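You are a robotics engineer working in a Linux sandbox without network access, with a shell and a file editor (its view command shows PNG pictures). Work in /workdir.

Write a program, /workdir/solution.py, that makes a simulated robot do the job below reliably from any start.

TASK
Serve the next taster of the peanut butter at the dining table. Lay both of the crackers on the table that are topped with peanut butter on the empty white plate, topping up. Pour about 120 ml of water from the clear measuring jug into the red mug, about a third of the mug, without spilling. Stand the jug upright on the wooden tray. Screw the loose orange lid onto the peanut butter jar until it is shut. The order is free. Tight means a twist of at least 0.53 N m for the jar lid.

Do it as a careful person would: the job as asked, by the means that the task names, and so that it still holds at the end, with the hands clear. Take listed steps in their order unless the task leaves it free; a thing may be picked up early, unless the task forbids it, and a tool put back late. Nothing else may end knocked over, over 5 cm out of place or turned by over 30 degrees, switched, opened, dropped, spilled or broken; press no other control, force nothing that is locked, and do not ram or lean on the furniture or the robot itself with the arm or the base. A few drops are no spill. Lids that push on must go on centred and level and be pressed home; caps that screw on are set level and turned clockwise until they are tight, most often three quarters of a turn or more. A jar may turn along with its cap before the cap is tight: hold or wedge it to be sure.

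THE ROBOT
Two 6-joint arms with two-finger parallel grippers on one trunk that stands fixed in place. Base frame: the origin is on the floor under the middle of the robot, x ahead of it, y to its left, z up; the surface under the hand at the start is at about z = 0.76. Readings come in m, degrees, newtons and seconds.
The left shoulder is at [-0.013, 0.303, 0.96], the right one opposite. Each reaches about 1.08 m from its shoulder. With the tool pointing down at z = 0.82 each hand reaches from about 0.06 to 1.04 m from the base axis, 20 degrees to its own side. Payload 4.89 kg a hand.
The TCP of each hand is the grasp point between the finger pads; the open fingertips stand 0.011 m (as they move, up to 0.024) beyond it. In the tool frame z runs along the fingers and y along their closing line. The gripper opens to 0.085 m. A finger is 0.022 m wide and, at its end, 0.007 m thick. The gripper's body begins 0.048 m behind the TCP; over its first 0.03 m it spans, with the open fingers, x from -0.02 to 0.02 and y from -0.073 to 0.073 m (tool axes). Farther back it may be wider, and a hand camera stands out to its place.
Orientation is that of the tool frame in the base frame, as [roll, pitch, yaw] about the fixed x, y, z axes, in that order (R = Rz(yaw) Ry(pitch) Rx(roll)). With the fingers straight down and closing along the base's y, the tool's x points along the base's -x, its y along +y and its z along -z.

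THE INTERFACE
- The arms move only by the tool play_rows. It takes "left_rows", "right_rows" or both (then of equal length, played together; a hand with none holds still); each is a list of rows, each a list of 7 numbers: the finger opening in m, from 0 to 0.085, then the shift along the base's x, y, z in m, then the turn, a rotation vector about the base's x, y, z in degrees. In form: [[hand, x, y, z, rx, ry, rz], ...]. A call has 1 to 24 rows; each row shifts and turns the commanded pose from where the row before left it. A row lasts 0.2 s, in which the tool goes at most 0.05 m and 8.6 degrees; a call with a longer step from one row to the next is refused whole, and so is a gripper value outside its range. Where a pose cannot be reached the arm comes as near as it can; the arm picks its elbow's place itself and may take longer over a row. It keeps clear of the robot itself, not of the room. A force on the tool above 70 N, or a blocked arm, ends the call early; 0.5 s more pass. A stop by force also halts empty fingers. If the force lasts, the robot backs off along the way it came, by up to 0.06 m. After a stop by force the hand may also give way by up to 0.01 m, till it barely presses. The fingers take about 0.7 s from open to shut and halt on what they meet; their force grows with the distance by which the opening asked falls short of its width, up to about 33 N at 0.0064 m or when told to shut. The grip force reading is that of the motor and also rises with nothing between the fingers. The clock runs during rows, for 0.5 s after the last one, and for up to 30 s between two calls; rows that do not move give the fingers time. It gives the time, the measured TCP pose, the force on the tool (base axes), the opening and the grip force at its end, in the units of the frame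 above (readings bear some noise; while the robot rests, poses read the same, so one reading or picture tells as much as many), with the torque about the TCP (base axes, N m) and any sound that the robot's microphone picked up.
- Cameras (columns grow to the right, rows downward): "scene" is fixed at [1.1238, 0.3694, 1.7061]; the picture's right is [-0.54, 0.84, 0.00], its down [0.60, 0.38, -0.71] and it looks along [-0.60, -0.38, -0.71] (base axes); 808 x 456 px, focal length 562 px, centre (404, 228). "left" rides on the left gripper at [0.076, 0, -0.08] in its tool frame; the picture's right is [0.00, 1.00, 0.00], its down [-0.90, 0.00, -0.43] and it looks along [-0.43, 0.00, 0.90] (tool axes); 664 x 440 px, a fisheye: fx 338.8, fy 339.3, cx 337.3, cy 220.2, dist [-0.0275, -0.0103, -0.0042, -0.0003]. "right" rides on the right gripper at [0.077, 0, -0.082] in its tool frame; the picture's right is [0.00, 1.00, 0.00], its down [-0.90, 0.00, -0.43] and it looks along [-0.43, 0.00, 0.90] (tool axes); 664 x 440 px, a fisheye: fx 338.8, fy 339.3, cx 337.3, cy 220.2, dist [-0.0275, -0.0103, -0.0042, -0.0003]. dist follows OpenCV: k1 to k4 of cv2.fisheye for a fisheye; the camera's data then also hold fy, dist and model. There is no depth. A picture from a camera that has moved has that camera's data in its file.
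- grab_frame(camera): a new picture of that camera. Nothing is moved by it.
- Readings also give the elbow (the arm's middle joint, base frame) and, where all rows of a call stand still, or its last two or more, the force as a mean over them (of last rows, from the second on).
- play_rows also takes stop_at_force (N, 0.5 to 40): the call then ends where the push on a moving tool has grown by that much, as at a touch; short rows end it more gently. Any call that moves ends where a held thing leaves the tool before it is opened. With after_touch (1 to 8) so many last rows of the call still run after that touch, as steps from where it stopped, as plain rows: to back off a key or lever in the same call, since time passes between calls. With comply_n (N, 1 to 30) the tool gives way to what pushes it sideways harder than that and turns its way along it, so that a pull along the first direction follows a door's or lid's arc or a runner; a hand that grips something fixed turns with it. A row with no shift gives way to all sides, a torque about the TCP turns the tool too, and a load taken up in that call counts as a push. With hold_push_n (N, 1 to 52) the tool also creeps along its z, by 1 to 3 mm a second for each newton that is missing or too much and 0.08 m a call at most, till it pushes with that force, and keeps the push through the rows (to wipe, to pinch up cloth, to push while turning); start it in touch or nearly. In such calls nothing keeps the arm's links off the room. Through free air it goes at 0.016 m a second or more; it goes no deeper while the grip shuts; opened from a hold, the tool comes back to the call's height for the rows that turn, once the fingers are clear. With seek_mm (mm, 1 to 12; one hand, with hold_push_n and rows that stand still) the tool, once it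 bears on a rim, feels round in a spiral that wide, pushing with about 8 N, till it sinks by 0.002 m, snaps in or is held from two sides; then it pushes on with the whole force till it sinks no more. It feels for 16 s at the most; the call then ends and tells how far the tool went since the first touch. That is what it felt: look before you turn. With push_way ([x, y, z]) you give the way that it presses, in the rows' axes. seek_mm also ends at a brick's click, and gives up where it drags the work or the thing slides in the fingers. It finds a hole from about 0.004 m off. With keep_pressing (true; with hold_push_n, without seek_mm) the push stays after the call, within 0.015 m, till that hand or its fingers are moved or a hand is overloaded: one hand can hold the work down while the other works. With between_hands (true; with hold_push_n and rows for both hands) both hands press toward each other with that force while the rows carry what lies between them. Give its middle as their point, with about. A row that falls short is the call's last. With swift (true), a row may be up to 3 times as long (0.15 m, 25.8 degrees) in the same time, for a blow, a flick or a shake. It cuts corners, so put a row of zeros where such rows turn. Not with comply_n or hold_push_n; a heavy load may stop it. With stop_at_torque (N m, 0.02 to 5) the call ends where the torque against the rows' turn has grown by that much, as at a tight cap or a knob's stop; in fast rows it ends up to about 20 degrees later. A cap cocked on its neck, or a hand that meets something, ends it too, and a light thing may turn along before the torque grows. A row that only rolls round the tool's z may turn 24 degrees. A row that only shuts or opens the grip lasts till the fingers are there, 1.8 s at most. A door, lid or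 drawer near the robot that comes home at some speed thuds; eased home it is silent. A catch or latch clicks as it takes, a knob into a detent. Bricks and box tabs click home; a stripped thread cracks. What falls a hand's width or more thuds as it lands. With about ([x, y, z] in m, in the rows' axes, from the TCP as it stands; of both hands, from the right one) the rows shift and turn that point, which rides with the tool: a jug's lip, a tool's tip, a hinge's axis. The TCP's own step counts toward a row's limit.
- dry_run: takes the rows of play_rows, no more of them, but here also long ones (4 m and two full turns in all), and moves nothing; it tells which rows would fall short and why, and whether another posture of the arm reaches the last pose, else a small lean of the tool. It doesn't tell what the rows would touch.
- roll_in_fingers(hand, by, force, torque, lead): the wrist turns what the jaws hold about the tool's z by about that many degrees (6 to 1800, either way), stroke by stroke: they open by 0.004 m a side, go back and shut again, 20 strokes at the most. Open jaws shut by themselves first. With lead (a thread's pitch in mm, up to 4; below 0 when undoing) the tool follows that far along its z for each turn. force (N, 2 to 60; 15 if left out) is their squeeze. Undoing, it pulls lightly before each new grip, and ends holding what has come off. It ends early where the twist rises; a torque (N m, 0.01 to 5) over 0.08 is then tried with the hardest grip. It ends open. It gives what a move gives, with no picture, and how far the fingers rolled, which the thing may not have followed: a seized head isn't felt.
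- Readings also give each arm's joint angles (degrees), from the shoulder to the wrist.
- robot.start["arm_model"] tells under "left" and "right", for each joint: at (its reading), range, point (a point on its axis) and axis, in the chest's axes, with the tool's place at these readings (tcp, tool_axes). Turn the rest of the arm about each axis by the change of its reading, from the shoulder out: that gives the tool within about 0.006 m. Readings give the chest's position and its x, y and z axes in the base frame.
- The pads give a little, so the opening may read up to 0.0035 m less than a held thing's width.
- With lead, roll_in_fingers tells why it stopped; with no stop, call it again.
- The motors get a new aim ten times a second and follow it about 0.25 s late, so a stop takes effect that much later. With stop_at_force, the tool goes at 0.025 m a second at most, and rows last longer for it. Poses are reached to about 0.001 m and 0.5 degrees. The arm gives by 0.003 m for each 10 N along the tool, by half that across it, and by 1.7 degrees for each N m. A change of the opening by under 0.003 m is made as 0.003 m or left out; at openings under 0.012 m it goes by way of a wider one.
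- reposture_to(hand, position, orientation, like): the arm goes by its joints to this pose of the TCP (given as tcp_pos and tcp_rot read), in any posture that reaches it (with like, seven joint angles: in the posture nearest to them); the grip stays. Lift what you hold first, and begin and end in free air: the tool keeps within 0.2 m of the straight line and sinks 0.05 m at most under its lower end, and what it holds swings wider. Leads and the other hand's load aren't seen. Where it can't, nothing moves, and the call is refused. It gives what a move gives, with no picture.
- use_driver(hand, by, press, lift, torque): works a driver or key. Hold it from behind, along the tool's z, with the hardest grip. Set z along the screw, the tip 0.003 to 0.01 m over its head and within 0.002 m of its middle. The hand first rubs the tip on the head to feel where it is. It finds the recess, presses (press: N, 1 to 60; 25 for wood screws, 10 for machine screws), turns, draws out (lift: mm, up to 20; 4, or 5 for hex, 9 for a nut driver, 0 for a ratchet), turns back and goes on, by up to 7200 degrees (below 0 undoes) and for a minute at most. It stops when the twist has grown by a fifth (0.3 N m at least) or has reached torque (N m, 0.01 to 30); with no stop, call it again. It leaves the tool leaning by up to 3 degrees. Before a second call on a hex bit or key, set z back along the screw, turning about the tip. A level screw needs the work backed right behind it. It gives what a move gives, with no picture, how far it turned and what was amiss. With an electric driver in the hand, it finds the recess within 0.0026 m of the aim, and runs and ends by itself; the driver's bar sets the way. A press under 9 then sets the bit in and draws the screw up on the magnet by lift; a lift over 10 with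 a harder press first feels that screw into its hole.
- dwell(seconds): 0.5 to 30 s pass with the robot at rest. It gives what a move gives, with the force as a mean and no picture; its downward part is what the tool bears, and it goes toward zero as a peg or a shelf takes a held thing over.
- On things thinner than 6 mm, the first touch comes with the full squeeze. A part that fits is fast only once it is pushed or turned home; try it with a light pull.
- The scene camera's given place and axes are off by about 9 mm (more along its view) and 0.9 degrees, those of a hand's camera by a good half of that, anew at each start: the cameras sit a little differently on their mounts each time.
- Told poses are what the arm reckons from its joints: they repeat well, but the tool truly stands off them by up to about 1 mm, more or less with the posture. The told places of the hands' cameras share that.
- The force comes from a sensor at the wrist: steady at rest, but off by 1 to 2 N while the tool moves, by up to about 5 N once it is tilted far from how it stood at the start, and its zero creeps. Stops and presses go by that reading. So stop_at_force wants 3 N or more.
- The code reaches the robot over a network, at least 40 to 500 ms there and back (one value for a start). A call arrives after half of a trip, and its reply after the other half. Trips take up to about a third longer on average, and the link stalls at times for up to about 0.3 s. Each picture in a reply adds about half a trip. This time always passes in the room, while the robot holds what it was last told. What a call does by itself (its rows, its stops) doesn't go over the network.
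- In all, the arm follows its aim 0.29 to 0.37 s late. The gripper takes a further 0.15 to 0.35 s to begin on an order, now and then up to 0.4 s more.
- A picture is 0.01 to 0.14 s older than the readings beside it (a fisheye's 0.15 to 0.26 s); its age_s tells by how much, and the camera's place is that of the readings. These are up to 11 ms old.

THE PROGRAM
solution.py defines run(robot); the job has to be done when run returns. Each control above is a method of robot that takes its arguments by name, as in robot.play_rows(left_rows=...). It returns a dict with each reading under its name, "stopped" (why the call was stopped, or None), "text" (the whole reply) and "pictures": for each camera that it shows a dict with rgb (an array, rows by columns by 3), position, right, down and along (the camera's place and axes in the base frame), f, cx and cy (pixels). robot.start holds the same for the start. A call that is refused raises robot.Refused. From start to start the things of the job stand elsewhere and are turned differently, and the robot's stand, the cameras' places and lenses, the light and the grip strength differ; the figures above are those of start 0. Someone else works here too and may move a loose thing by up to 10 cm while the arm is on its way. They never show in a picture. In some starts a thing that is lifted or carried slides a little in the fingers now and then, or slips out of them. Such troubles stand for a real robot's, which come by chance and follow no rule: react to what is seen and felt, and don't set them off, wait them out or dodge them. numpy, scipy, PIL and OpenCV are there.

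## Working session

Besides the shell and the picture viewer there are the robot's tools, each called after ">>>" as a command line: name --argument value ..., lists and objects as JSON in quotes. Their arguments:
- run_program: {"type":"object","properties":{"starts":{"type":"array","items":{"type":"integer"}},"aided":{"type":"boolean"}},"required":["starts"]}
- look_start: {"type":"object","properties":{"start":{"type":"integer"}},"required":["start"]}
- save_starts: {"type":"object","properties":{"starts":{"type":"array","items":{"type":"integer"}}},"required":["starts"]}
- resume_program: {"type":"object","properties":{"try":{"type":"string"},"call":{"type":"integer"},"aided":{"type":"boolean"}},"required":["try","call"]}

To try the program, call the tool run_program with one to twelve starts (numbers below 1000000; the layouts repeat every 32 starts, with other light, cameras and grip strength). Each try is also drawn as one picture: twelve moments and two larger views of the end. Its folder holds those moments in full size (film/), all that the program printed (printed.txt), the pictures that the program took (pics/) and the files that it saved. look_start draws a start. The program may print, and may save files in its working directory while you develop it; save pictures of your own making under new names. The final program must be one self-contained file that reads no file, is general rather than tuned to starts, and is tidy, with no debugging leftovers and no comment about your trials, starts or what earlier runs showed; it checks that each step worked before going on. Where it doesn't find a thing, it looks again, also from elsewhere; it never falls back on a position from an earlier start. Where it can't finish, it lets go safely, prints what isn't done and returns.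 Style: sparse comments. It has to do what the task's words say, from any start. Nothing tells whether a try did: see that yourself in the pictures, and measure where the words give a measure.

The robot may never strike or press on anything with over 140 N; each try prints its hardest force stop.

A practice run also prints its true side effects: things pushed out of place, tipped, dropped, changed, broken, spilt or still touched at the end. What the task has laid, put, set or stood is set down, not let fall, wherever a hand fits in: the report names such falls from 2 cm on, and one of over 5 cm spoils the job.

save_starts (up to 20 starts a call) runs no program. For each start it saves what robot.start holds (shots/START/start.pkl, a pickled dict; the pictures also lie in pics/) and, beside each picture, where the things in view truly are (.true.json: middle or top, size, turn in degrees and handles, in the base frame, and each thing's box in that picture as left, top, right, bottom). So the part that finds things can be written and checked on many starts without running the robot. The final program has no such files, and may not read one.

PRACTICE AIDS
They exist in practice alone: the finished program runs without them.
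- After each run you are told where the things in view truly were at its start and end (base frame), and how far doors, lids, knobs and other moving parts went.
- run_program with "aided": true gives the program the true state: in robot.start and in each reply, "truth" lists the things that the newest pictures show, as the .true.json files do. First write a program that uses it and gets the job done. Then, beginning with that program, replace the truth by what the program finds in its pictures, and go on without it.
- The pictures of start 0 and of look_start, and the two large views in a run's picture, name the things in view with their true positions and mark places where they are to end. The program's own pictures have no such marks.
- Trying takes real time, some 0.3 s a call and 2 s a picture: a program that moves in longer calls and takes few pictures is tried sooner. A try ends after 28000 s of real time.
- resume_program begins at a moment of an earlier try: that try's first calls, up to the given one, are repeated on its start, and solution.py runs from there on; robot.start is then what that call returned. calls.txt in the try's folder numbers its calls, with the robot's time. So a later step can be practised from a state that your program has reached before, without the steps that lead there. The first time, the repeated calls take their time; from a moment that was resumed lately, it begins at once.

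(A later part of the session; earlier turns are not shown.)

```bash
cd /workdir && cat src/20_view.py src/25_match.py
```

```text
# ---------------------------------------------------------------- cameras

class View:
    """A picture from a hand's fisheye, with the correction of its mount."""

    def __init__(self, picture, mount):
        self.rgb = picture["rgb"]
        self.focal = np.array([picture["f"], picture["fy"]])
        self.centre = np.array([picture["cx"], picture["cy"]])
        self.dist = picture["dist"]
        axes = np.column_stack([picture[key] for key in ("right", "down", "along")])
        self.told = np.array(picture["position"], float), Rotation.from_matrix(axes).as_matrix()
        self.remount(mount)

    def remount(self, mount):
        self.position = self.told[0] + self.told[1] @ mount[:3]
        self.rotation = self.told[1] @ turn(mount[3:])

    @cached_property
    def log(self):
        return np.log(cv2.GaussianBlur(self.rgb.astype(np.float32), (0, 0), 0.6) + 6)

    @cached_property
    def tint(self):
        """Log brightness, red over green and green over blue, all against the white cloth."""
        sample = self.log[self.valid > 0][::7]
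        grey = sample.mean(1)
        log = self.log - np.median(sample[grey >= np.percentile(grey, 70)], 0)
        return np.dstack([log.mean(2), log[..., 0] - log[..., 1], log[..., 1] - log[..., 2]])

    @cached_property
    def edges(self):
        """The structure tensor, in units of the picture's grain."""
        du, dv = (cv2.Sobel(self.log, -1, *order) for order in ((1, 0), (0, 1)))
        tensor = cv2.GaussianBlur(np.dstack([(du * du).mean(2), (du * dv).mean(2), (dv * dv).mean(2)]), (0, 0), 0.8)
        return tensor / (2.25 * np.median((tensor[..., 0] + tensor[..., 2])[self.valid > 0]))

    @cached_property
    def valid(self):
        """The pixels that show neither the fingers nor the black corners."""
        v, u = np.indices(self.rgb.shape[:2])
        valid = (np.hypot(u - self.centre[0], v - self.centre[1]) < 335).astype(np.uint8)
        finger = np.array([[85, 255], [150, 255], [250, 335], [320, 440], [0, 440], [0, 385], [85, 385]])
        for side in (-1, 1):
            cv2.fillPoly(valid, [(finger * [side, 1] + [self.centre[0], 0]).astype(np.int32)], 0)
        return valid

    def bend(self, t):
        return t * np.polyval([*self.dist[::-1], 1], t * t)

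    def project(self, points):
        local = (points - self.position) @ self.rotation
        off = np.hypot(local[..., 0], local[..., 1]) + 1e-9
        angle = np.minimum(np.arctan2(off, local[..., 2]), 1.35)
        return local[..., :2] * (self.bend(angle) / off)[..., None] * self.focal + self.centre

    def sample(self, points, image=None):
        """The log colours (or the image's values) at points, and which of them are in sight."""
        uv = self.project(points).astype(np.float32)
        grid = uv if uv.ndim == 3 else uv.reshape(-1, uv.shape[-2], 2)
        values = cv2.remap(self.log if image is None else image, grid, None, cv2.INTER_LINEAR,
                           borderMode=cv2.BORDER_REPLICATE)
        seen = cv2.remap(self.valid, grid, None, cv2.INTER_NEAREST) > 0
        return values.reshape(uv.shape[:-1] + values.shape[2:]), seen.reshape(uv.shape[:-1])


class Grid:
    """A level raster over a box (x0, x1, y0, y1); rows run along x."""

    def __init__(self, box, cell):
        self.corner, self.cell = np.array([box[0], box[2]]), cell
        self.x, self.y = np.meshgrid(np.arange(box[0], box[1], cell), np.arange(box[2], box[3], cell),
                                     indexing="ij")

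    def points(self, height):
        return np.stack([self.x, self.y, np.full_like(self.x, TABLE + height)], -1)

    def place(self, index):
        return self.corner + np.asarray(index) * self.cell


def cloth_matches(views, grid, reach):
    """Camera rays toward the same bits of the cloth's print, for each pair of views."""
    half, maps, matches = 16, [], []
    for view in views:
        colour, seen = view.sample(grid.points(0))
        grey = colour.mean(2)
        pale = (grey > np.percentile(grey[seen], 80) - 0.6) & (np.ptp(colour, axis=2) < 0.45)
        usable = (cv2.blur(pale.astype(np.float32), (61, 61)) > 0.55) & ndimage.binary_erosion(seen, iterations=half + 6)
        maps.append((cv2.GaussianBlur(grey, (0, 0), 1) - cv2.GaussianBlur(grey, (0, 0), 6), usable))

    def apex(a, b, c):
        return 0.5 * (a - c) / (a - 2 * b + c - 1e-9)

    def ray(view, index):
        return (at_height(grid.place(index), 0) - view.position) @ view.rotation

    wide = half + reach
    for i, (first, first_usable) in enumerate(maps):
        for j, (second, second_usable) in enumerate(maps[:i]):
            mask = np.zeros(first.shape, np.uint8)
            mask[wide:-wide, wide:-wide] = (first_usable & second_usable)[wide:-wide, wide:-wide]
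            corners = cv2.goodFeaturesToTrack(np.clip(first, -0.15, 0.15), 120, 0.01, 14, mask=mask, blockSize=13)
            for c, r in [] if corners is None else corners.reshape(-1, 2).astype(int):
                score = cv2.matchTemplate(second[r - wide:r + wide + 1, c - wide:c + wide + 1],
                                          first[r - half:r + half + 1, c - half:c + half + 1], cv2.TM_CCOEFF_NORMED)
                y, x = np.unravel_index(score.argmax(), score.shape)
                if score[y, x] > 0.85 and min(x, y) > 0 and max(x, y) < 2 * reach:
                    there = (r + y - reach + apex(*score[y - 1:y + 2, x]), c + x - reach + apex(*score[y, x - 1:x + 2]))
                    matches.append((i, j, ray(views[i], (r, c)), ray(views[j], there)))
    return matches


def calibrate(views, box):
    """The mount correction (shift, turn) with which all views agree about the cloth."""
    grid, scale = Grid(box, 0.001), np.array([1e-3] * 3 + [1] * 3)
    places, axes = (np.array([view.told[k] for view in views]) for k in (0, 1))
    mount = np.zeros(6)

    def hits(x, which, rays):
        eye = places[which] + axes[which] @ (x[:3] * 1e-3)
        way = np.einsum("nij,nj->ni", axes[which], rays @ turn(x[3:]).T)
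        return eye[:, :2] + way[:, :2] * (TABLE - eye[:, 2:]) / way[:, 2:]

    for reach, widths in ((26, (8, 4, 2, 1, 0.5)), (4, (0.5, 0.4, 0.4))):
        matches = cloth_matches(views, grid, reach)
        if len(matches) < 20:
            raise Trouble("too little of the cloth was seen to check the camera")
        i, j, first, second = (np.array(part) for part in zip(*matches))

        def misses(x):
            return 1e3 * (hits(x, i, first) - hits(x, j, second))

        x = mount / scale
        for width in widths:
            weight = 1 / np.hypot(width, np.linalg.norm(misses(x), axis=1, keepdims=True))
            x = least_squares(lambda x: np.r_[(misses(x) * weight).ravel(), x / [8, 8, 8, 1, 1, 1]], x).x
        mount = x * scale
        for view in views:
            view.remount(mount)
    return mount


# ---------------------------------------------------------------- matching

def quadratic(tensor, a, b):
    return (tensor[..., 0] * a[..., 0] * b[..., 0] + tensor[..., 2] * a[..., 1] * b[..., 1]
            + tensor[..., 1] * (a[..., 0] * b[..., 1] + a[..., 1] * b[..., 0]))


def circle(radius, height, span=360):
    return radius * heading(np.arange(-span / 2, span / 2 + 1, 5)) + height * UP


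def polygon(corners, height, closed=True):
    corners = np.array(corners + corners[:closed], float)
    steps = np.linspace(0, len(corners) - 1, 12 * (len(corners) - 1) + 1)
    return np.column_stack([np.interp(steps, range(len(corners)), c) for c in corners.T] + [0 * steps + height])


def rectangle(length, width, height):
    return polygon([(a * length / 2, b * width / 2) for a, b in ((1, 1), (-1, 1), (-1, -1), (1, -1))], height)


class Outline:
    """The edges of a thing in its own frame, given as level paths."""

    def __init__(self, *paths):
        self.points = np.vstack([(path[1:] + path[:-1]) / 2 for path in paths])
        tangents = np.vstack([np.diff(path, axis=0) for path in paths])
        self.tangents = tangents / np.linalg.norm(tangents, axis=1, keepdims=True)

    def match(self, views, position, rotation):
        """How well edges run along the outline, up to 1; poses may come stacked."""
        turned = np.swapaxes(rotation, -1, -2)
        points = self.points @ turned + np.asarray(position)[..., None, :]
        total, count = 0.0, 0.0
        for view in views:
            tensor, seen = view.sample(points, view.edges)
            way = view.project(points + 1e-3 * self.tangents @ turned) - view.project(points)
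            energy = tensor[..., 0] + tensor[..., 2]
            across = energy - 2 * quadratic(tensor, way, way) / ((way * way).sum(-1) + 1e-9)
            total, count = total + (seen * across / (energy + 1)).sum(-1), count + seen.sum(-1)
        return total / np.maximum(count, 0.6 * len(self.points))


def climb(score, start, steps):
    """The nearby maximum of score."""
    simplex = np.vstack([np.zeros(len(steps)), np.eye(len(steps))])
    best = minimize(lambda x: -score(start + x * steps), simplex[0], method="Nelder-Mead",
                    options=dict(initial_simplex=simplex, xatol=0.03, fatol=1e-3))
    return start + best.x * steps


def ramp(value, low, high):
    return np.clip((value - low) / (high - low), 0, 1)


def tan(tint):
    return ramp(tint[..., 2], 0.2, 0.4) * ramp(tint[..., 1], 0.1, 0.2) * ramp(tint[..., 1], 0.9, 0.7)


def red(tint):
    return ramp(tint[..., 1] - tint[..., 2], 0.3, 0.6)


def black(tint):
    return ramp(tint[..., 0], -1.0, -1.4) * ramp(tint[..., 1], 0.25, 0.15)


class Overlay:
    """Several views laid over each other on a level grid, at any height."""

    def __init__(self, views, box, cell=0.002):
        self.views, self.grid, self.fields = views, Grid(box, cell), {}

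    def mean(self, height, layer, measure):
        points, total, count = self.grid.points(height), 0.0, 0.25
        for view in self.views:
            values, seen = view.sample(points, getattr(view, layer))
            offset = view.position - points
            seen &= offset[..., 2] > 0.7 * np.hypot(offset[..., 0], offset[..., 1])
            total, count = total + seen * measure(values, view), count + seen
        return total / count

    def field(self, height):
        """The direction of the edges as a doubled angle."""
        def direction(tensor, view):
            a, b = np.gradient(view.project(self.grid.points(height)).astype(np.float32), axis=(0, 1))
            xx, xy, yy = quadratic(tensor, a, a), quadratic(tensor, a, b), quadratic(tensor, b, b)
            return (xx - yy + 2j * xy) / (xx + yy + (a * a + b * b).sum(-1) / 2 + 1e-9)

        if height not in self.fields:
            self.fields[height] = self.mean(height, "edges", direction)
        return self.fields[height]

    def spread(self, image, kernel):
        return cv2.filter2D(image.astype(np.float32), -1, kernel.astype(np.float32), borderType=cv2.BORDER_CONSTANT)

    def edges(self, path, yaw=0.0):
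        """For each place, how well edges follow this path laid around it."""
        outline = Outline(path @ turn(yaw * UP).T)
        cells = np.rint(outline.points[:, :2] / self.grid.cell).astype(int)
        reach = np.abs(cells).max()
        kernel = np.zeros((2 * reach + 1,) * 2, complex)
        np.add.at(kernel, tuple((cells + reach).T), -(outline.tangents @ [1, 1j, 0]) ** 2 / len(cells))
        field = self.field(path[0, 2])
        return self.spread(field.real, kernel.real) + self.spread(field.imag, kernel.imag)

    def share(self, colour, height, outer, inner=0.0):
        """For each place, how much of the disc or ring around it has this colour."""
        reach = int(outer / self.grid.cell)
        radius = np.hypot(*np.indices((2 * reach + 1,) * 2) - reach) * self.grid.cell
        kernel = (inner <= radius) & (radius <= outer)
        return self.spread(self.mean(height, "tint", lambda tint, _: colour(tint)), kernel / kernel.sum())

    def peaks(self, score, count, gap):
        score, found = score.copy(), []
        for _ in range(count):
            index = np.unravel_index(score.argmax(), score.shape)
            place = at_height(self.grid.place(index), 0)
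            found.append((float(score[index]), place))
            score[np.hypot(self.grid.x - place[0], self.grid.y - place[1]) < gap] = -9
        return found
```

```bash
cd /workdir && cat src/30_find.py
```

```text
# ---------------------------------------------------------------- things

def around(place, reach):
    return place[0] - reach, place[0] + reach, place[1] - reach, place[1] + reach


class Thing:
    """Something on the table; its position is the middle of its foot.

    Each kind has a radius and a top, the zone in which it is sought, a rating of places that is
    believed from `sure` on, and an outline. Those that are carried also have grasps, the openings
    with which they are taken and held, their span between the fingers, the way back to a hover,
    and a slack by which they may come to hang lower.
    """
    period = 0          # the turn after which it looks the same, 0 if round
    cell = 0.002
    opening, squeeze, pace, slack, touch = OPEN, 0.0, 0.6, 0.01, 4.5

    def __init__(self, position, rating=0.0):
        self.position, self.yaw, self.rating = position, 0.0, rating

    @property
    def pose(self):
        return standing(self.position, self.yaw)

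    @property
    def posts(self):
        return [(*self.position[:2], self.radius, TABLE + self.top)]

    @property
    def hull(self):
        return circle(self.radius - 0.004, 0.004)[:-1:6]

    def balls(self, grasp):
        """Its hull in the frame of the tool that holds it."""
        return [(*point, 0.004) for point in (self.hull - grasp.position) @ grasp.rotation]

    @staticmethod
    def hanging(grasp, pried=0.0):
        """The grasp once it is lifted and has pried the fingers apart by so much."""
        return grasp

    def enter(self, hand, tool):
        """Brings the open fingers round it."""
        hand.approach(tool)

    def leave(self, hand, tool):
        hand.release(self.opening)
        hand.move(hand.pose.backed(self.hover), pace=0.4, still=0)

    @classmethod
    def find(cls, views, box, count=1, away_from=()):
        """The most likely things of this kind whose middles lie in the box."""
        pad = cls.radius + 0.035
        overlay = Overlay(views, np.add(box, [-pad, pad, -pad, pad]), cls.cell)
        rating, x, y = cls.rate(overlay), overlay.grid.x, overlay.grid.y
        rating[(x < box[0]) | (x > box[1]) | (y < box[2]) | (y > box[3])] = 0
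        for place in away_from:
            rating[np.hypot(x - place[0], y - place[1]) < cls.radius] = 0
        return [cls(place, value).fit(views) for value, place in overlay.peaks(rating, count, cls.radius)
                if value > cls.sure]

    def stand(self, pose):
        self.position, self.yaw = at_height(pose.position, 0), azimuth_of(pose.rotation[:, 0])

    def stands_in(self, views, reach, height=0.0):
        """Whether the views show it upright within so much of its place."""
        def match(x):
            return self.outline.match(views, *standing(x, x[2], height))

        starts = [np.r_[self.position[:2] + reach * np.array([a, b]), self.yaw]
                  for a in np.linspace(-1, 1, 9) for b in np.linspace(-1, 1, 9)]
        x = climb(match, max(starts, key=match), np.array([0.002, 0.002, 2.0]))
        print("stands_in", self.name, match(x), apart(x, self.position))
        return match(x) > self.sure and apart(x, self.position) < reach

    def fit(self, views):
        x = np.r_[self.position[:2], 0]
        if self.period:
            yaws = np.arange(0, self.period, 2.0)
            x[2] = yaws[self.outline.match(views, self.position, turn(yaws[:, None] * UP)).argmax()]
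        x = climb(lambda x: self.outline.match(views, *standing(x, x[2])), x, np.array([0.002, 0.002, 2.0]))
        self.position, self.yaw = at_height(x, 0), x[2] if self.period else 0.0
        return self


class Cracker(Thing):
    name, radius, top, period, cell = "cracker", 0.038, 0.016, 90, 0.0015
    zone, sure = (0.35, 0.9, -0.68, 0.0), 0.22
    opening, squeeze, span, hover, touch = 0.072, 0.0508, 0.053, 0.1, 3
    edge = rectangle(0.053, 0.053, 0.003)
    outline = Outline(edge)

    @classmethod
    def rate(cls, overlay):
        square = np.max([overlay.edges(cls.edge, yaw) for yaw in range(0, 90, 6)], 0)
        topping = overlay.share(tan, 0.01, 0.015) - overlay.share(tan, 0.004, 0.036, 0.026)
        return square * ramp(topping, 0, 0.6)

    @staticmethod
    def grasps():
        """The lowest corners of the shut fingertips just reach the table."""
        for yaw in range(0, 360, 90):
            for lean in (0, -10, 10, -20, 20):
                R = downward(yaw, lean)
                tip = R @ [0, 0, 0.0206]
                yield Pose(-tip + 0.011 * abs(R[2, 0]) * UP + 0.006 * np.sign(R[2, 0].round(3)) * heading(yaw), R)

    def enter(self, hand, tool):
        """The open fingertips feel for the table; as they shut they reach 5 mm farther."""
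        hand.approach(tool.raised(0.008))
        if not hand.feel(0.02, 3):
            raise Trouble("the table was not felt beside the cracker")
        hand.move(Pose(at_height(tool.position, hand.pose.height + 0.0053), tool.rotation))

    def leave(self, hand, tool):
        hand.release(0.064)
        hand.move(hand.pose.backed(self.hover), pace=0.4, still=0)


class Lid(Thing):
    name, radius, top = "lid", 0.0365, 0.018
    zone, sure = (0.3, 0.92, -0.55, 0.1), 0.4
    span, hover = 0.072, 0.1
    outline = Outline(circle(0.035, 0.018), circle(0.035, 0.003))
    held = Outline(circle(0.0361, 0.0178), circle(0.0361, 0.0003, 110))    # seen from its x axis

    @staticmethod
    def rate(overlay):
        return overlay.edges(circle(0.0355, 0.018)) * ramp(overlay.share(tan, 0.018, 0.036, 0.031), 0.1, 0.45)

    def fit(self, views):
        super().fit(views)
        face = np.vstack([circle(r, self.top) for r in (0.008, 0.015, 0.022)]) + self.position
        tints = np.vstack([tint[seen] for tint, seen in (view.sample(face, view.tint) for view in views)])
        self.top_up = np.median(tints[:, 2]) > 0.55
        return self

    @staticmethod
    def grasps():
        return (Pose(0.0195 * UP, downward(yaw)) for yaw in range(0, 360, 30))


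class Jar(Thing):
    name, radius, top = "jar", 0.0365, 0.1
    zone, sure = (0.3, 0.98, -0.65, 0.05), 0.35
    span, hover, slack = 0.0705, 0.1, 0.02
    outline = Outline(circle(0.0317, 0.095), circle(0.0313, 0.084), circle(0.0348, 0.073))
    level = 0.066       # the height at which it is taken

    @staticmethod
    def rate(overlay):
        rings = (overlay.edges(circle(0.0317, 0.095)) + overlay.edges(circle(0.0348, 0.073))) / 2
        return rings * ramp(overlay.share(tan, 0.08, 0.022) - overlay.share(tan, 0.08, 0.07, 0.05), 0.1, 0.5)

    def grasps(self):
        return (Pose(self.level * UP, downward(yaw, lean)) for yaw in range(0, 360, 30) for lean in (0, -15, 15))


class ShutJar(Jar):
    level = 0.085
    outline = Outline(circle(0.036, 0.099))

    @staticmethod
    def rate(overlay):
        return overlay.edges(circle(0.036, 0.099)) * ramp(overlay.share(tan, 0.099, 0.03), 0.3, 0.6)


class Plate(Thing):
    name, radius, top = "plate", 0.1, 0.02
    zone, sure = (0.45, 0.87, -0.3, 0.2), 0.17
    floor = 0.006
    outline = Outline(circle(0.0995, 0.018))

    @staticmethod
    def rate(overlay):
        return overlay.edges(circle(0.0995, 0.018)) * ramp(overlay.share(tan, 0.015, 0.08), 0.4, 0.2)


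class Tray(Thing):
    name, radius, top, period, cell = "tray", 0.2, 0.062, 180, 0.004
    zone, sure = (0.2, 0.62, 0.15, 0.62), 0.25
    floor = 0.0085
    edge = rectangle(0.335, 0.24, 0.045)
    outline = Outline(*(polygon([(-0.16, y), (0.16, y)], 0.042, closed=False) for y in (-0.124, -0.115, 0.115, 0.124)),
                      *(polygon([(x, -0.1), (x, 0.1)], 0.057, closed=False) for x in (-0.169, -0.16, 0.16, 0.169)))

    @property
    def posts(self):
        discs = [(x, 0, 0.135) for x in (-0.045, 0.045)] + [(x, y, 0.058) for x in (-0.13, 0.13) for y in (-0.085, 0.085)]
        return [(*(self.position + self.pose.rotation @ [x, y, 0])[:2], radius, TABLE + self.top) for x, y, radius in discs]

    @classmethod
    def rate(cls, overlay):
        sides = np.max([overlay.edges(cls.edge, yaw) for yaw in range(0, 180, 3)], 0)
        return sides * ramp(overlay.share(tan, 0.01, 0.1), 0.05, 0.3)


class Cruet(Thing):
    """The cruet stand marks the row of tall things at the table's end."""
    name, radius = "cruet stand", 0.082
    zone, sure = (0.45, 0.95, -0.85, -0.45), 0.2
    outline = Outline(circle(0.08, 0.01))
    row = [(0, 0, 0.082, 0.14), (0, 0, 0.045, 0.235), (-0.04, -0.11, 0.06, 0.27), (-0.24, -0.05, 0.115, 0.17),
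           (-0.24, -0.02, 0.06, 0.235), (-0.255, -0.16, 0.14, 0.415), (0.215, -0.06, 0.145, 0.37),
           (0.056, 0.964, 0.075, 0.1)]

    @property
    def posts(self):
        return np.add(self.row, [*self.position[:2], 0, TABLE]).tolist()

    @staticmethod
    def rate(overlay):
        dark = overlay.share(black, 0.01, 0.078, 0.06) - overlay.share(black, 0.01, 0.11, 0.09)
        return overlay.edges(circle(0.08, 0.01)) * ramp(dark, 0, 0.2)


class Vessel(Thing):
    """Its bore widens by `taper` from `base` at the table; the water shows as a step in `contrast`."""

    @classmethod
    def bore(cls, height):
        return cls.base + cls.taper * height

    def water(self, views):
        """The millilitres in it, from the water line on its wall."""
        levels, ways = np.arange(0.012, self.top - 0.015, 0.00025), heading(np.arange(0, 360, 3.0))
        line = self.position + levels[:, None, None] * UP + self.bore(levels)[:, None, None] * ways
        total = count = 0
        for view in views:
            at_mouth = line + (view.position - line) * (TABLE + self.top - line[..., 2:]) / (view.position - line)[..., 2:]
            (outer, seen), (inner, _) = (view.sample(line + side * 0.001 * ways, view.tint) for side in (1, -1))
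            seen &= np.linalg.norm((at_mouth - self.position)[..., :2], axis=-1) < self.bore(self.top) - 0.002
            total, count = total + (seen * np.tanh((outer - inner) @ self.contrast)).sum(1), count + seen.sum(1)
        step = ndimage.gaussian_filter1d(total / np.maximum(count, 25 * len(views) ** 0.6), 2)
        self.level, self.step = levels[step.argmax()], step.max()
        if step.max() < self.clear:
            return None
        return 1e6 * np.pi * (self.bore((self.level + self.floor) / 2) - 0.0003) ** 2 * (self.level - self.floor)


class Mug(Vessel):
    name, radius, top = "red mug", 0.075, 0.095
    zone, sure = (0.18, 0.65, -0.2, 0.35), 0.25
    base, taper, floor, contrast, clear = 0.032, 0.045, 0.006, np.array([0, 6, 6]), 0.2
    outline = Outline(circle(0.0375, 0.0935))

    @staticmethod
    def rate(overlay):
        colour = ramp(overlay.share(red, 0.07, 0.06, 0.036), 0.01, 0.05) * ramp(overlay.share(tan, 0.08, 0.022), 0.5, 0.3)
        return overlay.edges(circle(0.0375, 0.0935)) * colour


class Jug(Vessel):
    """Its x axis points to the spout."""
    name, radius, top, period = "jug", 0.06, 0.145, 360
    zone, sure = (0.2, 0.62, -0.5, 0.1), 0.28
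    opening, span, hover, pace, slack = 0.032, 0.01, 0.06, 0.4, 0.022
    base, taper, floor, contrast, clear = 0.0479, 0.068, 0.0035, np.array([4, 4, 0]), 0.15
    lip = np.array([0.0715, 0, 0.145])
    hull = np.vstack([circle(0.048, 0.004)[:-1:6], circle(0.056, 0.141)[:-1:6], [lip],
                      [(-0.099, y, z) for y in (-0.008, 0.008) for z in (0.03, 0.08)]])
    spout = 0.012 * np.exp(-(np.arange(-180, 181, 5) / 17) ** 2)
    outline = Outline(circle(0.0585 + spout[:, None], 0.146),
                      *(polygon([(-0.064, y), (-0.087, y)], 0.135, closed=False) for y in (-0.0112, 0.0112)))

    @classmethod
    def rate(cls, overlay):
        water = np.max([overlay.edges(circle(cls.bore(h), h)) for h in np.arange(0.028, 0.11, 0.007)], 0)
        return np.sqrt(np.maximum(water, 0) * np.maximum(overlay.edges(circle(0.0585, 0.146)), 0))

    @property
    def posts(self):
        return super().posts + [(*(self.position - 0.088 * heading(self.yaw))[:2], 0.018, TABLE + 0.138)]

    @staticmethod
    def grasps():
        """From either side, with one finger through the handle."""
        return (Pose(np.array([-0.0965, 0, 0.106]), frame(heading(side, -20), UP)).backed(-0.001) for side in (-90, 90))

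    @staticmethod
    def pinches():
        """From above, with one finger inside the wall and the other behind the handle."""
        return (Pose(np.array([-0.079, 0, 0.116]), frame(heading(0, -86.5), heading(yaw))) for yaw in (90, -90))

    @staticmethod
    def hanging(grasp, pried=0.0):
        """Its weight tips it forward, the more so if the handle levers the fingers apart."""
        return Pose(grasp.position, turn([0, -2.5 - 2200 * max(pried - 0.0004, 0), 0]) @ grasp.rotation)

    def enter(self, hand, tool):
        """The fingers half shut on the way in, so that their knuckles pass the wall."""
        hand.approach(tool.backed(0.013))
        hand.grip(0.018)
        hand.approach(tool.backed(-0.006))

    def leave(self, hand, tool):
        """If it hung low, the finger has to come down from under the handle's bow first."""
        hand.release(0.02)
        hand.approach(Pose(at_height(hand.pose.position, tool.height - 0.002), hand.pose.rotation))
        hand.approach(hand.pose.backed(self.hover))

    @classmethod
    def keeps(cls, tilt):
        """The millilitres that stay in at a tilt."""
        x, z, t = np.arange(-0.06, 0.06, 5e-4)[:, None], np.arange(cls.floor, cls.top, 5e-4), np.radians(tilt)
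        slices = 0.5 * np.sqrt(np.maximum(cls.bore(z) ** 2 - x ** 2, 0))
        head = 0.0055   # the water stands this high over the lip when the flow dies down
        return slices[(z - cls.lip[2]) * np.cos(t) - (x - cls.lip[0]) * np.sin(t) < head].sum()

    @classmethod
    def tilt_for(cls, millilitres):
        tilts = np.arange(88.0, 5, -1)
        return np.interp(millilitres, [cls.keeps(tilt) for tilt in tilts], tilts)
```

```bash
cd /workdir && cat src/40_table.py
```

```text
# ---------------------------------------------------------------- handling

# Lookouts and resting places of the hands: x, y, height over the table, yaw of the camera.
SURVEY = {
    "right": [(0.76, -0.36, 0.42, 180), (0.55, -0.42, 0.42, 180), (0.6, -0.35, 0.28, 270), (0.36, -0.22, 0.4, 180),
              (0.68, -0.1, 0.34, 150), (0.6, -0.22, 0.2, 70)],
    "left": [(0.38, 0.4, 0.42, 180), (0.56, 0.3, 0.36, 90), (0.56, 0.05, 0.2, 20), (0.36, 0.05, 0.4, 180),
             (0.4, -0.12, 0.3, 265), (0.62, -0.02, 0.32, 190)],
}
REST = {"right": (0.62, -0.42, 0.44, 180), "left": (0.42, 0.42, 0.46, 180)}
CLOTH = {"right": (0.3, 0.92, -0.58, 0.15), "left": (0.22, 0.85, -0.4, 0.35)}
BARE = (0.3, 0.56, -0.43, 0.2)      # only things of the job stand here
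STAND = [(-4.83, 0.0, 5.0, TABLE + 0.04), (0.0, 0.0, 0.08, 2.0)]     # the robot's platform and mast


def lookout(entry):
    return overhead(entry[:2], *entry[2:])


def highest(ratings):
    return max((rating for rating in ratings if rating is not None), default=None)


def best(options, rate, what):
    """The option that rates highest; a rating of None rules it out."""
    rated = [(rating, option) for option in options if (rating := rate(option)) is not None]
    if not rated:
        raise OutOfReach(f"there is no way to {what}")
    return max(rated, key=lambda pair: pair[0])[1]


class Table:
    """What is known about the table, and the ways to look at, take and set down its things."""

    def __init__(self, robot):
        readings = dict(robot.start)
        self.left, self.right = Hand(robot, "left", readings), Hand(robot, "right", readings)
        self.things, self.views = [], []

    def other(self, hand):
        return self.left if hand is self.right else self.right

    # Moving

    def gap(self, hand, angles, opening=None, load=(), skip=()):
        """How near the hand comes to anything at these joint angles."""
        skip = (*skip, self.left.load, self.right.load)
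        posts = STAND + [post for thing in self.things if thing not in skip for post in thing.posts]
        balls = np.vstack([hand.chain.balls(q, opening or hand.opening, load) for q in angles])
        return min(clearance(balls, posts), separation(balls, self.other(hand).balls))

    def comfort(self, hand, way, near, **about):
        """Rates the close poses `near`, reached by `way`, by room and ease; None rules them out."""
        lead = hand.plan([*way, near[0]])
        angles = lead and hand.chain.trace(near, lead[-1])
        if not angles or (gap := self.gap(hand, angles, **about)) < -0.004:
            return None
        margin = min(hand.chain.margin(q) for q in angles)
        return 1000 * min(gap, 0.03) + 0.4 * min(margin, 25) - 0.02 * np.abs(angles[0] - hand.joints).max()

    def way(self, hand, goal):
        """The gap left on the way up, across and down to a pose, and that way. A load stays as low as is safe."""
        start, other = hand.pose, self.other(hand).balls
        lowest, room = (hand.grasp.position[2] + 0.03, hand.load.slack) if hand.load else (0.12, 0.01)
        outward = heading(azimuth_of((start.position + goal.position) / 2 - hand.chain.points[0]))
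        choice = -1.0, []
        for bow, height in product((0, 0.12), np.arange(lowest, 0.45, 0.015)):
            up, over = (pose.raised(max(height - pose.height, 0)) for pose in (start, goal))
            bend = [Pose((up.position + over.position) / 2 + bow * outward, up.rotation)] if bow else []
            rise = hand.plan([up])
            across = rise and hand.plan([*bend, over], rise[-1])
            descent = across and hand.plan([goal], across[-1])
            if descent:
                ends = np.vstack([hand.chain.balls(q, hand.opening, hand.burden) for q in rise[1:] + descent])
                gap = min(self.gap(hand, across, load=hand.burden), separation(ends, other))
                if gap > choice[0] + 0.001:
                    choice = gap, [up] * int(up.height > start.height + 0.003) + bend + [over] * int(over.height > goal.height + 0.003)
                if gap > room:
                    break
        return choice

    def go(self, hand, goal, still=1):
        """Goes to a pose over whatever is in the way."""
        pace = hand.load.pace if hand.load else 1.0
        if apart(hand.pose.position, goal.position) > 0.02 or Line(hand.pose, goal).steps(1, 10) > 1:
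            gap, way = self.way(hand, goal)
            if gap < -0.004:
                raise OutOfReach(f"the {hand.side} arm has no clear way to {np.round(goal.position, 2)}")
            for pose in way:
                hand.move(pose, pace, still=0)
        hand.move(goal, pace, still)

    def resting(self, hand):
        return Line(hand.pose, lookout(REST[hand.side])).steps(0.03, 10) < 1

    def rest(self, hand):
        if not self.resting(hand):
            self.go(hand, lookout(REST[hand.side]), still=0)

    def employ(self, hand):
        """Gets the other arm out of this one's way."""
        self.rest(self.other(hand))
        return hand

    # Looking

    def looks(self, hand, poses):
        views = []
        for pose in poses:
            if hand.plan([pose]):
                self.go(hand, pose, still=0)
                views.append(hand.look())
        return views

    def survey(self, hand, shift=0.0):
        self.employ(hand)
        views = self.looks(hand, [lookout(np.add(entry, [shift, shift, 0, 500 * shift])) for entry in SURVEY[hand.side]])
        hand.mount = calibrate(views, CLOTH[hand.side])
        return views

    def seek(self, kind, count=1):
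        """Finds things of a kind in the survey, which is taken anew from elsewhere if need be."""
        for shift in (0.04, -0.04, None):
            found = kind.find(self.views, kind.zone, count)
            if len(found) == count:
                self.things += found
                return found
            if shift:
                self.views = self.survey(self.left, shift) + self.survey(self.right, shift)
        raise Trouble(f"the {kind.name} was not found")

    def update(self, thing, views, reach=0.13):
        """Finds a thing again near where it was; returns how far off that was, or None."""
        twins = [twin.position for twin in self.things if twin is not thing and twin.name == thing.name]

        def belief(seen):
            return seen.rating - 1.5 * min(apart(seen.position, thing.position), 0.1)

        seen = max(thing.find(views, around(thing.position, reach), 2, twins), key=belief, default=None)
        if seen is None or (len(views) == 1 and belief(seen) < thing.sure):
            return None
        off = apart(seen.position, thing.position)
        vars(thing).update(vars(seen))
        return off

    def confirm(self, hand, thing):
        """Whether a thing is about where it was believed to be; if not, it is sought from higher up."""
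        off = self.update(thing, [hand.look()])
        if off is not None:
            return off < 0.012
        views, yaw = [], hand.yaw
        for turned, reach in ((0, 0.15), (70, 0.2), (-70, 0.25), (180, 0.35)):
            place = thing.position + 0.06 * unit(at_height(hand.chain.points[0], 0) - thing.position)
            views += self.looks(hand, [overhead(place, 0.28 + 0.5 * thing.top, yaw + turned)])
            if views and self.update(thing, views, reach) is not None:
                return False
        raise Trouble(f"the {thing.name} is no longer to be seen")

    def settle(self, hand, thing, viewpoint):
        """Goes to viewpoint() until the thing is seen from there where it was expected."""
        for _ in range(4):
            self.go(hand, viewpoint(), still=0)
            if self.confirm(hand, thing):
                return
        raise Trouble(f"the {thing.name} could not be pinned down")

    def gauge(self, hand, vessel):
        """Looks into a vessel from four sides; returns the millilitres in it, or None."""
        for _ in range(3):
            self.settle(hand, vessel, lambda: overhead(vessel.position, 0.225, 190))
            views = self.looks(hand, [overhead(vessel.position, 0.225, yaw) for yaw in (280, 190, 100, 10)])
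            if vessel.outline.match(views[-1:], *vessel.pose) > vessel.sure:
                return vessel.fit(views).water(views)
        raise Trouble(f"the {vessel.name} could not be measured")

    def check_hold(self, hand, outline):
        """Corrects the grasp for a slide of the load between the pads."""
        view, tool, held = hand.look(), hand.pose, hand.grasp.inverse

        def slid(x):
            return Pose(np.array([x[0], 0, x[1]]) / 1000, turn([0, x[2], 0])) @ held

        def score(x):
            return outline.match([view], *(tool @ slid(x))) - 0.002 * np.linalg.norm(x)

        steps = np.arange(-10, 11, 2.5)
        start = max(np.stack(np.meshgrid(steps, np.arange(-5, 2000 * hand.load.slack - 5, 2.5), steps), -1).reshape(-1, 3), key=score)
        hand.grasp = slid(climb(score, start, np.ones(3))).inverse

    # Taking and setting down

    def choose_grasp(self, hand, thing, then=None):
        """The roomiest grasp; then(grasp, hover) rates what is to be done with it."""
        def rate(grasp):
            tool = thing.pose @ grasp
            hover = tool.backed(thing.hover)
            here = self.comfort(hand, [], [hover, tool.backed(0.04), tool], opening=thing.opening, skip=[thing])
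            later = 0.0 if here is None or then is None else then(grasp, hover)
            if here is not None and later is not None:
                return here + later - 0.3 * np.linalg.norm(swing_and_yaw(tool.rotation)[0])

        return best(thing.grasps(), rate, f"take the {thing.name} with the {hand.side} hand")

    def take(self, hand, thing, then=None):
        self.employ(hand)
        self.settle(hand, thing, lambda: (thing.pose @ self.choose_grasp(hand, thing, then)).backed(thing.hover))
        grasp = self.choose_grasp(hand, thing, then)
        self.go(hand, (thing.pose @ grasp).backed(thing.hover), still=0)
        self.seize(hand, thing, grasp)

    def seize(self, hand, thing, grasp):
        """From the hover: goes in, shuts the fingers and lifts; returns the width that was gripped."""
        tool = thing.pose @ grasp
        hand.grip(thing.opening)
        thing.enter(hand, tool)
        width = hand.grip(thing.squeeze)
        if abs(width - thing.span) > 0.004 or width < thing.squeeze + 0.001:
            raise Trouble(f"the {thing.name} is not squarely between the fingers")
        hand.load, hand.grasp = thing, thing.hanging(grasp)
        hand.move((thing.pose @ hand.grasp).raised(hand.pose.height - tool.height + 0.03), pace=0.2)
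        if isinstance(thing, Jar):
            self.check_hold(hand, thing.outline)
            if abs(hand.width - thing.span) > 0.003 or np.linalg.norm(hand.grasp.position - grasp.position) > 0.008:
                hand.feel(0.045, 4)
                hand.release()
                raise Trouble(f"the {thing.name} slid in the fingers")
        return width

    def set_down(self, hand, pose, rim=0.0):
        """Lowers the load until it stands at about this pose, lets go and draws back."""
        thing, tool = hand.load, pose @ hand.grasp
        drop = max(thing.slack, rim) + 0.01
        self.go(hand, tool.raised(drop))
        if not hand.feel(drop + 0.025, thing.touch):
            raise Trouble(f"nothing was felt under the {thing.name}")
        early = hand.pose.height - tool.height
        if early > thing.slack:
            hand.grasp = hand.grasp.raised(thing.slack / 2)
            hand.move(hand.pose.raised(0.03), pace=0.2)
            raise Trouble(f"the {thing.name} met something too soon")
        thing.leave(hand, tool)

    def free_place(self, thing, near, rate=lambda place: 0.0):
        """A bare spot for a thing, about as near as can be."""
        posts = STAND + [post for other in self.things if other is not thing for post in other.posts]

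        def rating(place):
            room = clearance([(*place, thing.radius)], posts)
            if room > 0.02 and (extra := rate(place)) is not None:
                return 1000 * min(room, 0.075) - 60 * apart(place, near) + extra

        places = sorted(Grid(BARE, 0.04).points(0).reshape(-1, 3), key=lambda place: apart(place, near))
        return best(places[:60], rating, f"set the {thing.name} down")

    def put_aside(self, hand, near):
        thing = hand.load

        def rate(place, yaw):
            tool = standing(place, yaw) @ hand.grasp
            rating = self.comfort(hand, [], [tool.raised(0.05), tool])
            return rating and rating - 0.1 * abs(wrap(yaw - thing.yaw))

        place = self.free_place(thing, near, lambda place: hand.plan([overhead(place, 0.15, 180)]) and 0.0)
        yaw = best(thing.yaw + np.arange(0, 360, 30), lambda yaw: rate(place, yaw), f"set the {thing.name} down")
        self.set_down(hand, standing(place, yaw))

    def bring_to_left(self, thing, then=None):
        """The right hand passes on what the left cannot take where it is."""
        try:
            self.choose_grasp(self.left, thing, then)
        except OutOfReach:
            self.take(self.right, thing)
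            self.put_aside(self.right, (0.38, -0.14))

    def withdraw(self, hand):
        """Brings an empty hand away from whatever it is round."""
        narrow = hand.width < 0.04
        if hand.opening < 0.06:
            hand.release(0.02 if narrow else min(hand.width + 0.017, OPEN))
        hand.move(hand.pose.backed(0.06 if narrow else 0.03), pace=0.3, still=0)
        hand.move(hand.pose.raised(np.clip(0.2 - hand.pose.height, 0.01, 0.11)), pace=0.5, still=0)

    def recover(self):
        """After a trouble: both hands come free, and what they carry is set down."""
        loaded = [(hand, hand.load.position) for hand in (self.right, self.left) if hand.load]
        if not self.left.load and not self.resting(self.left):
            self.withdraw(self.left)
        if not self.resting(self.right):
            self.rest(self.left)
            if not self.right.load:
                self.withdraw(self.right)
        for hand, place in loaded:
            self.put_aside(self.employ(hand), place)
```

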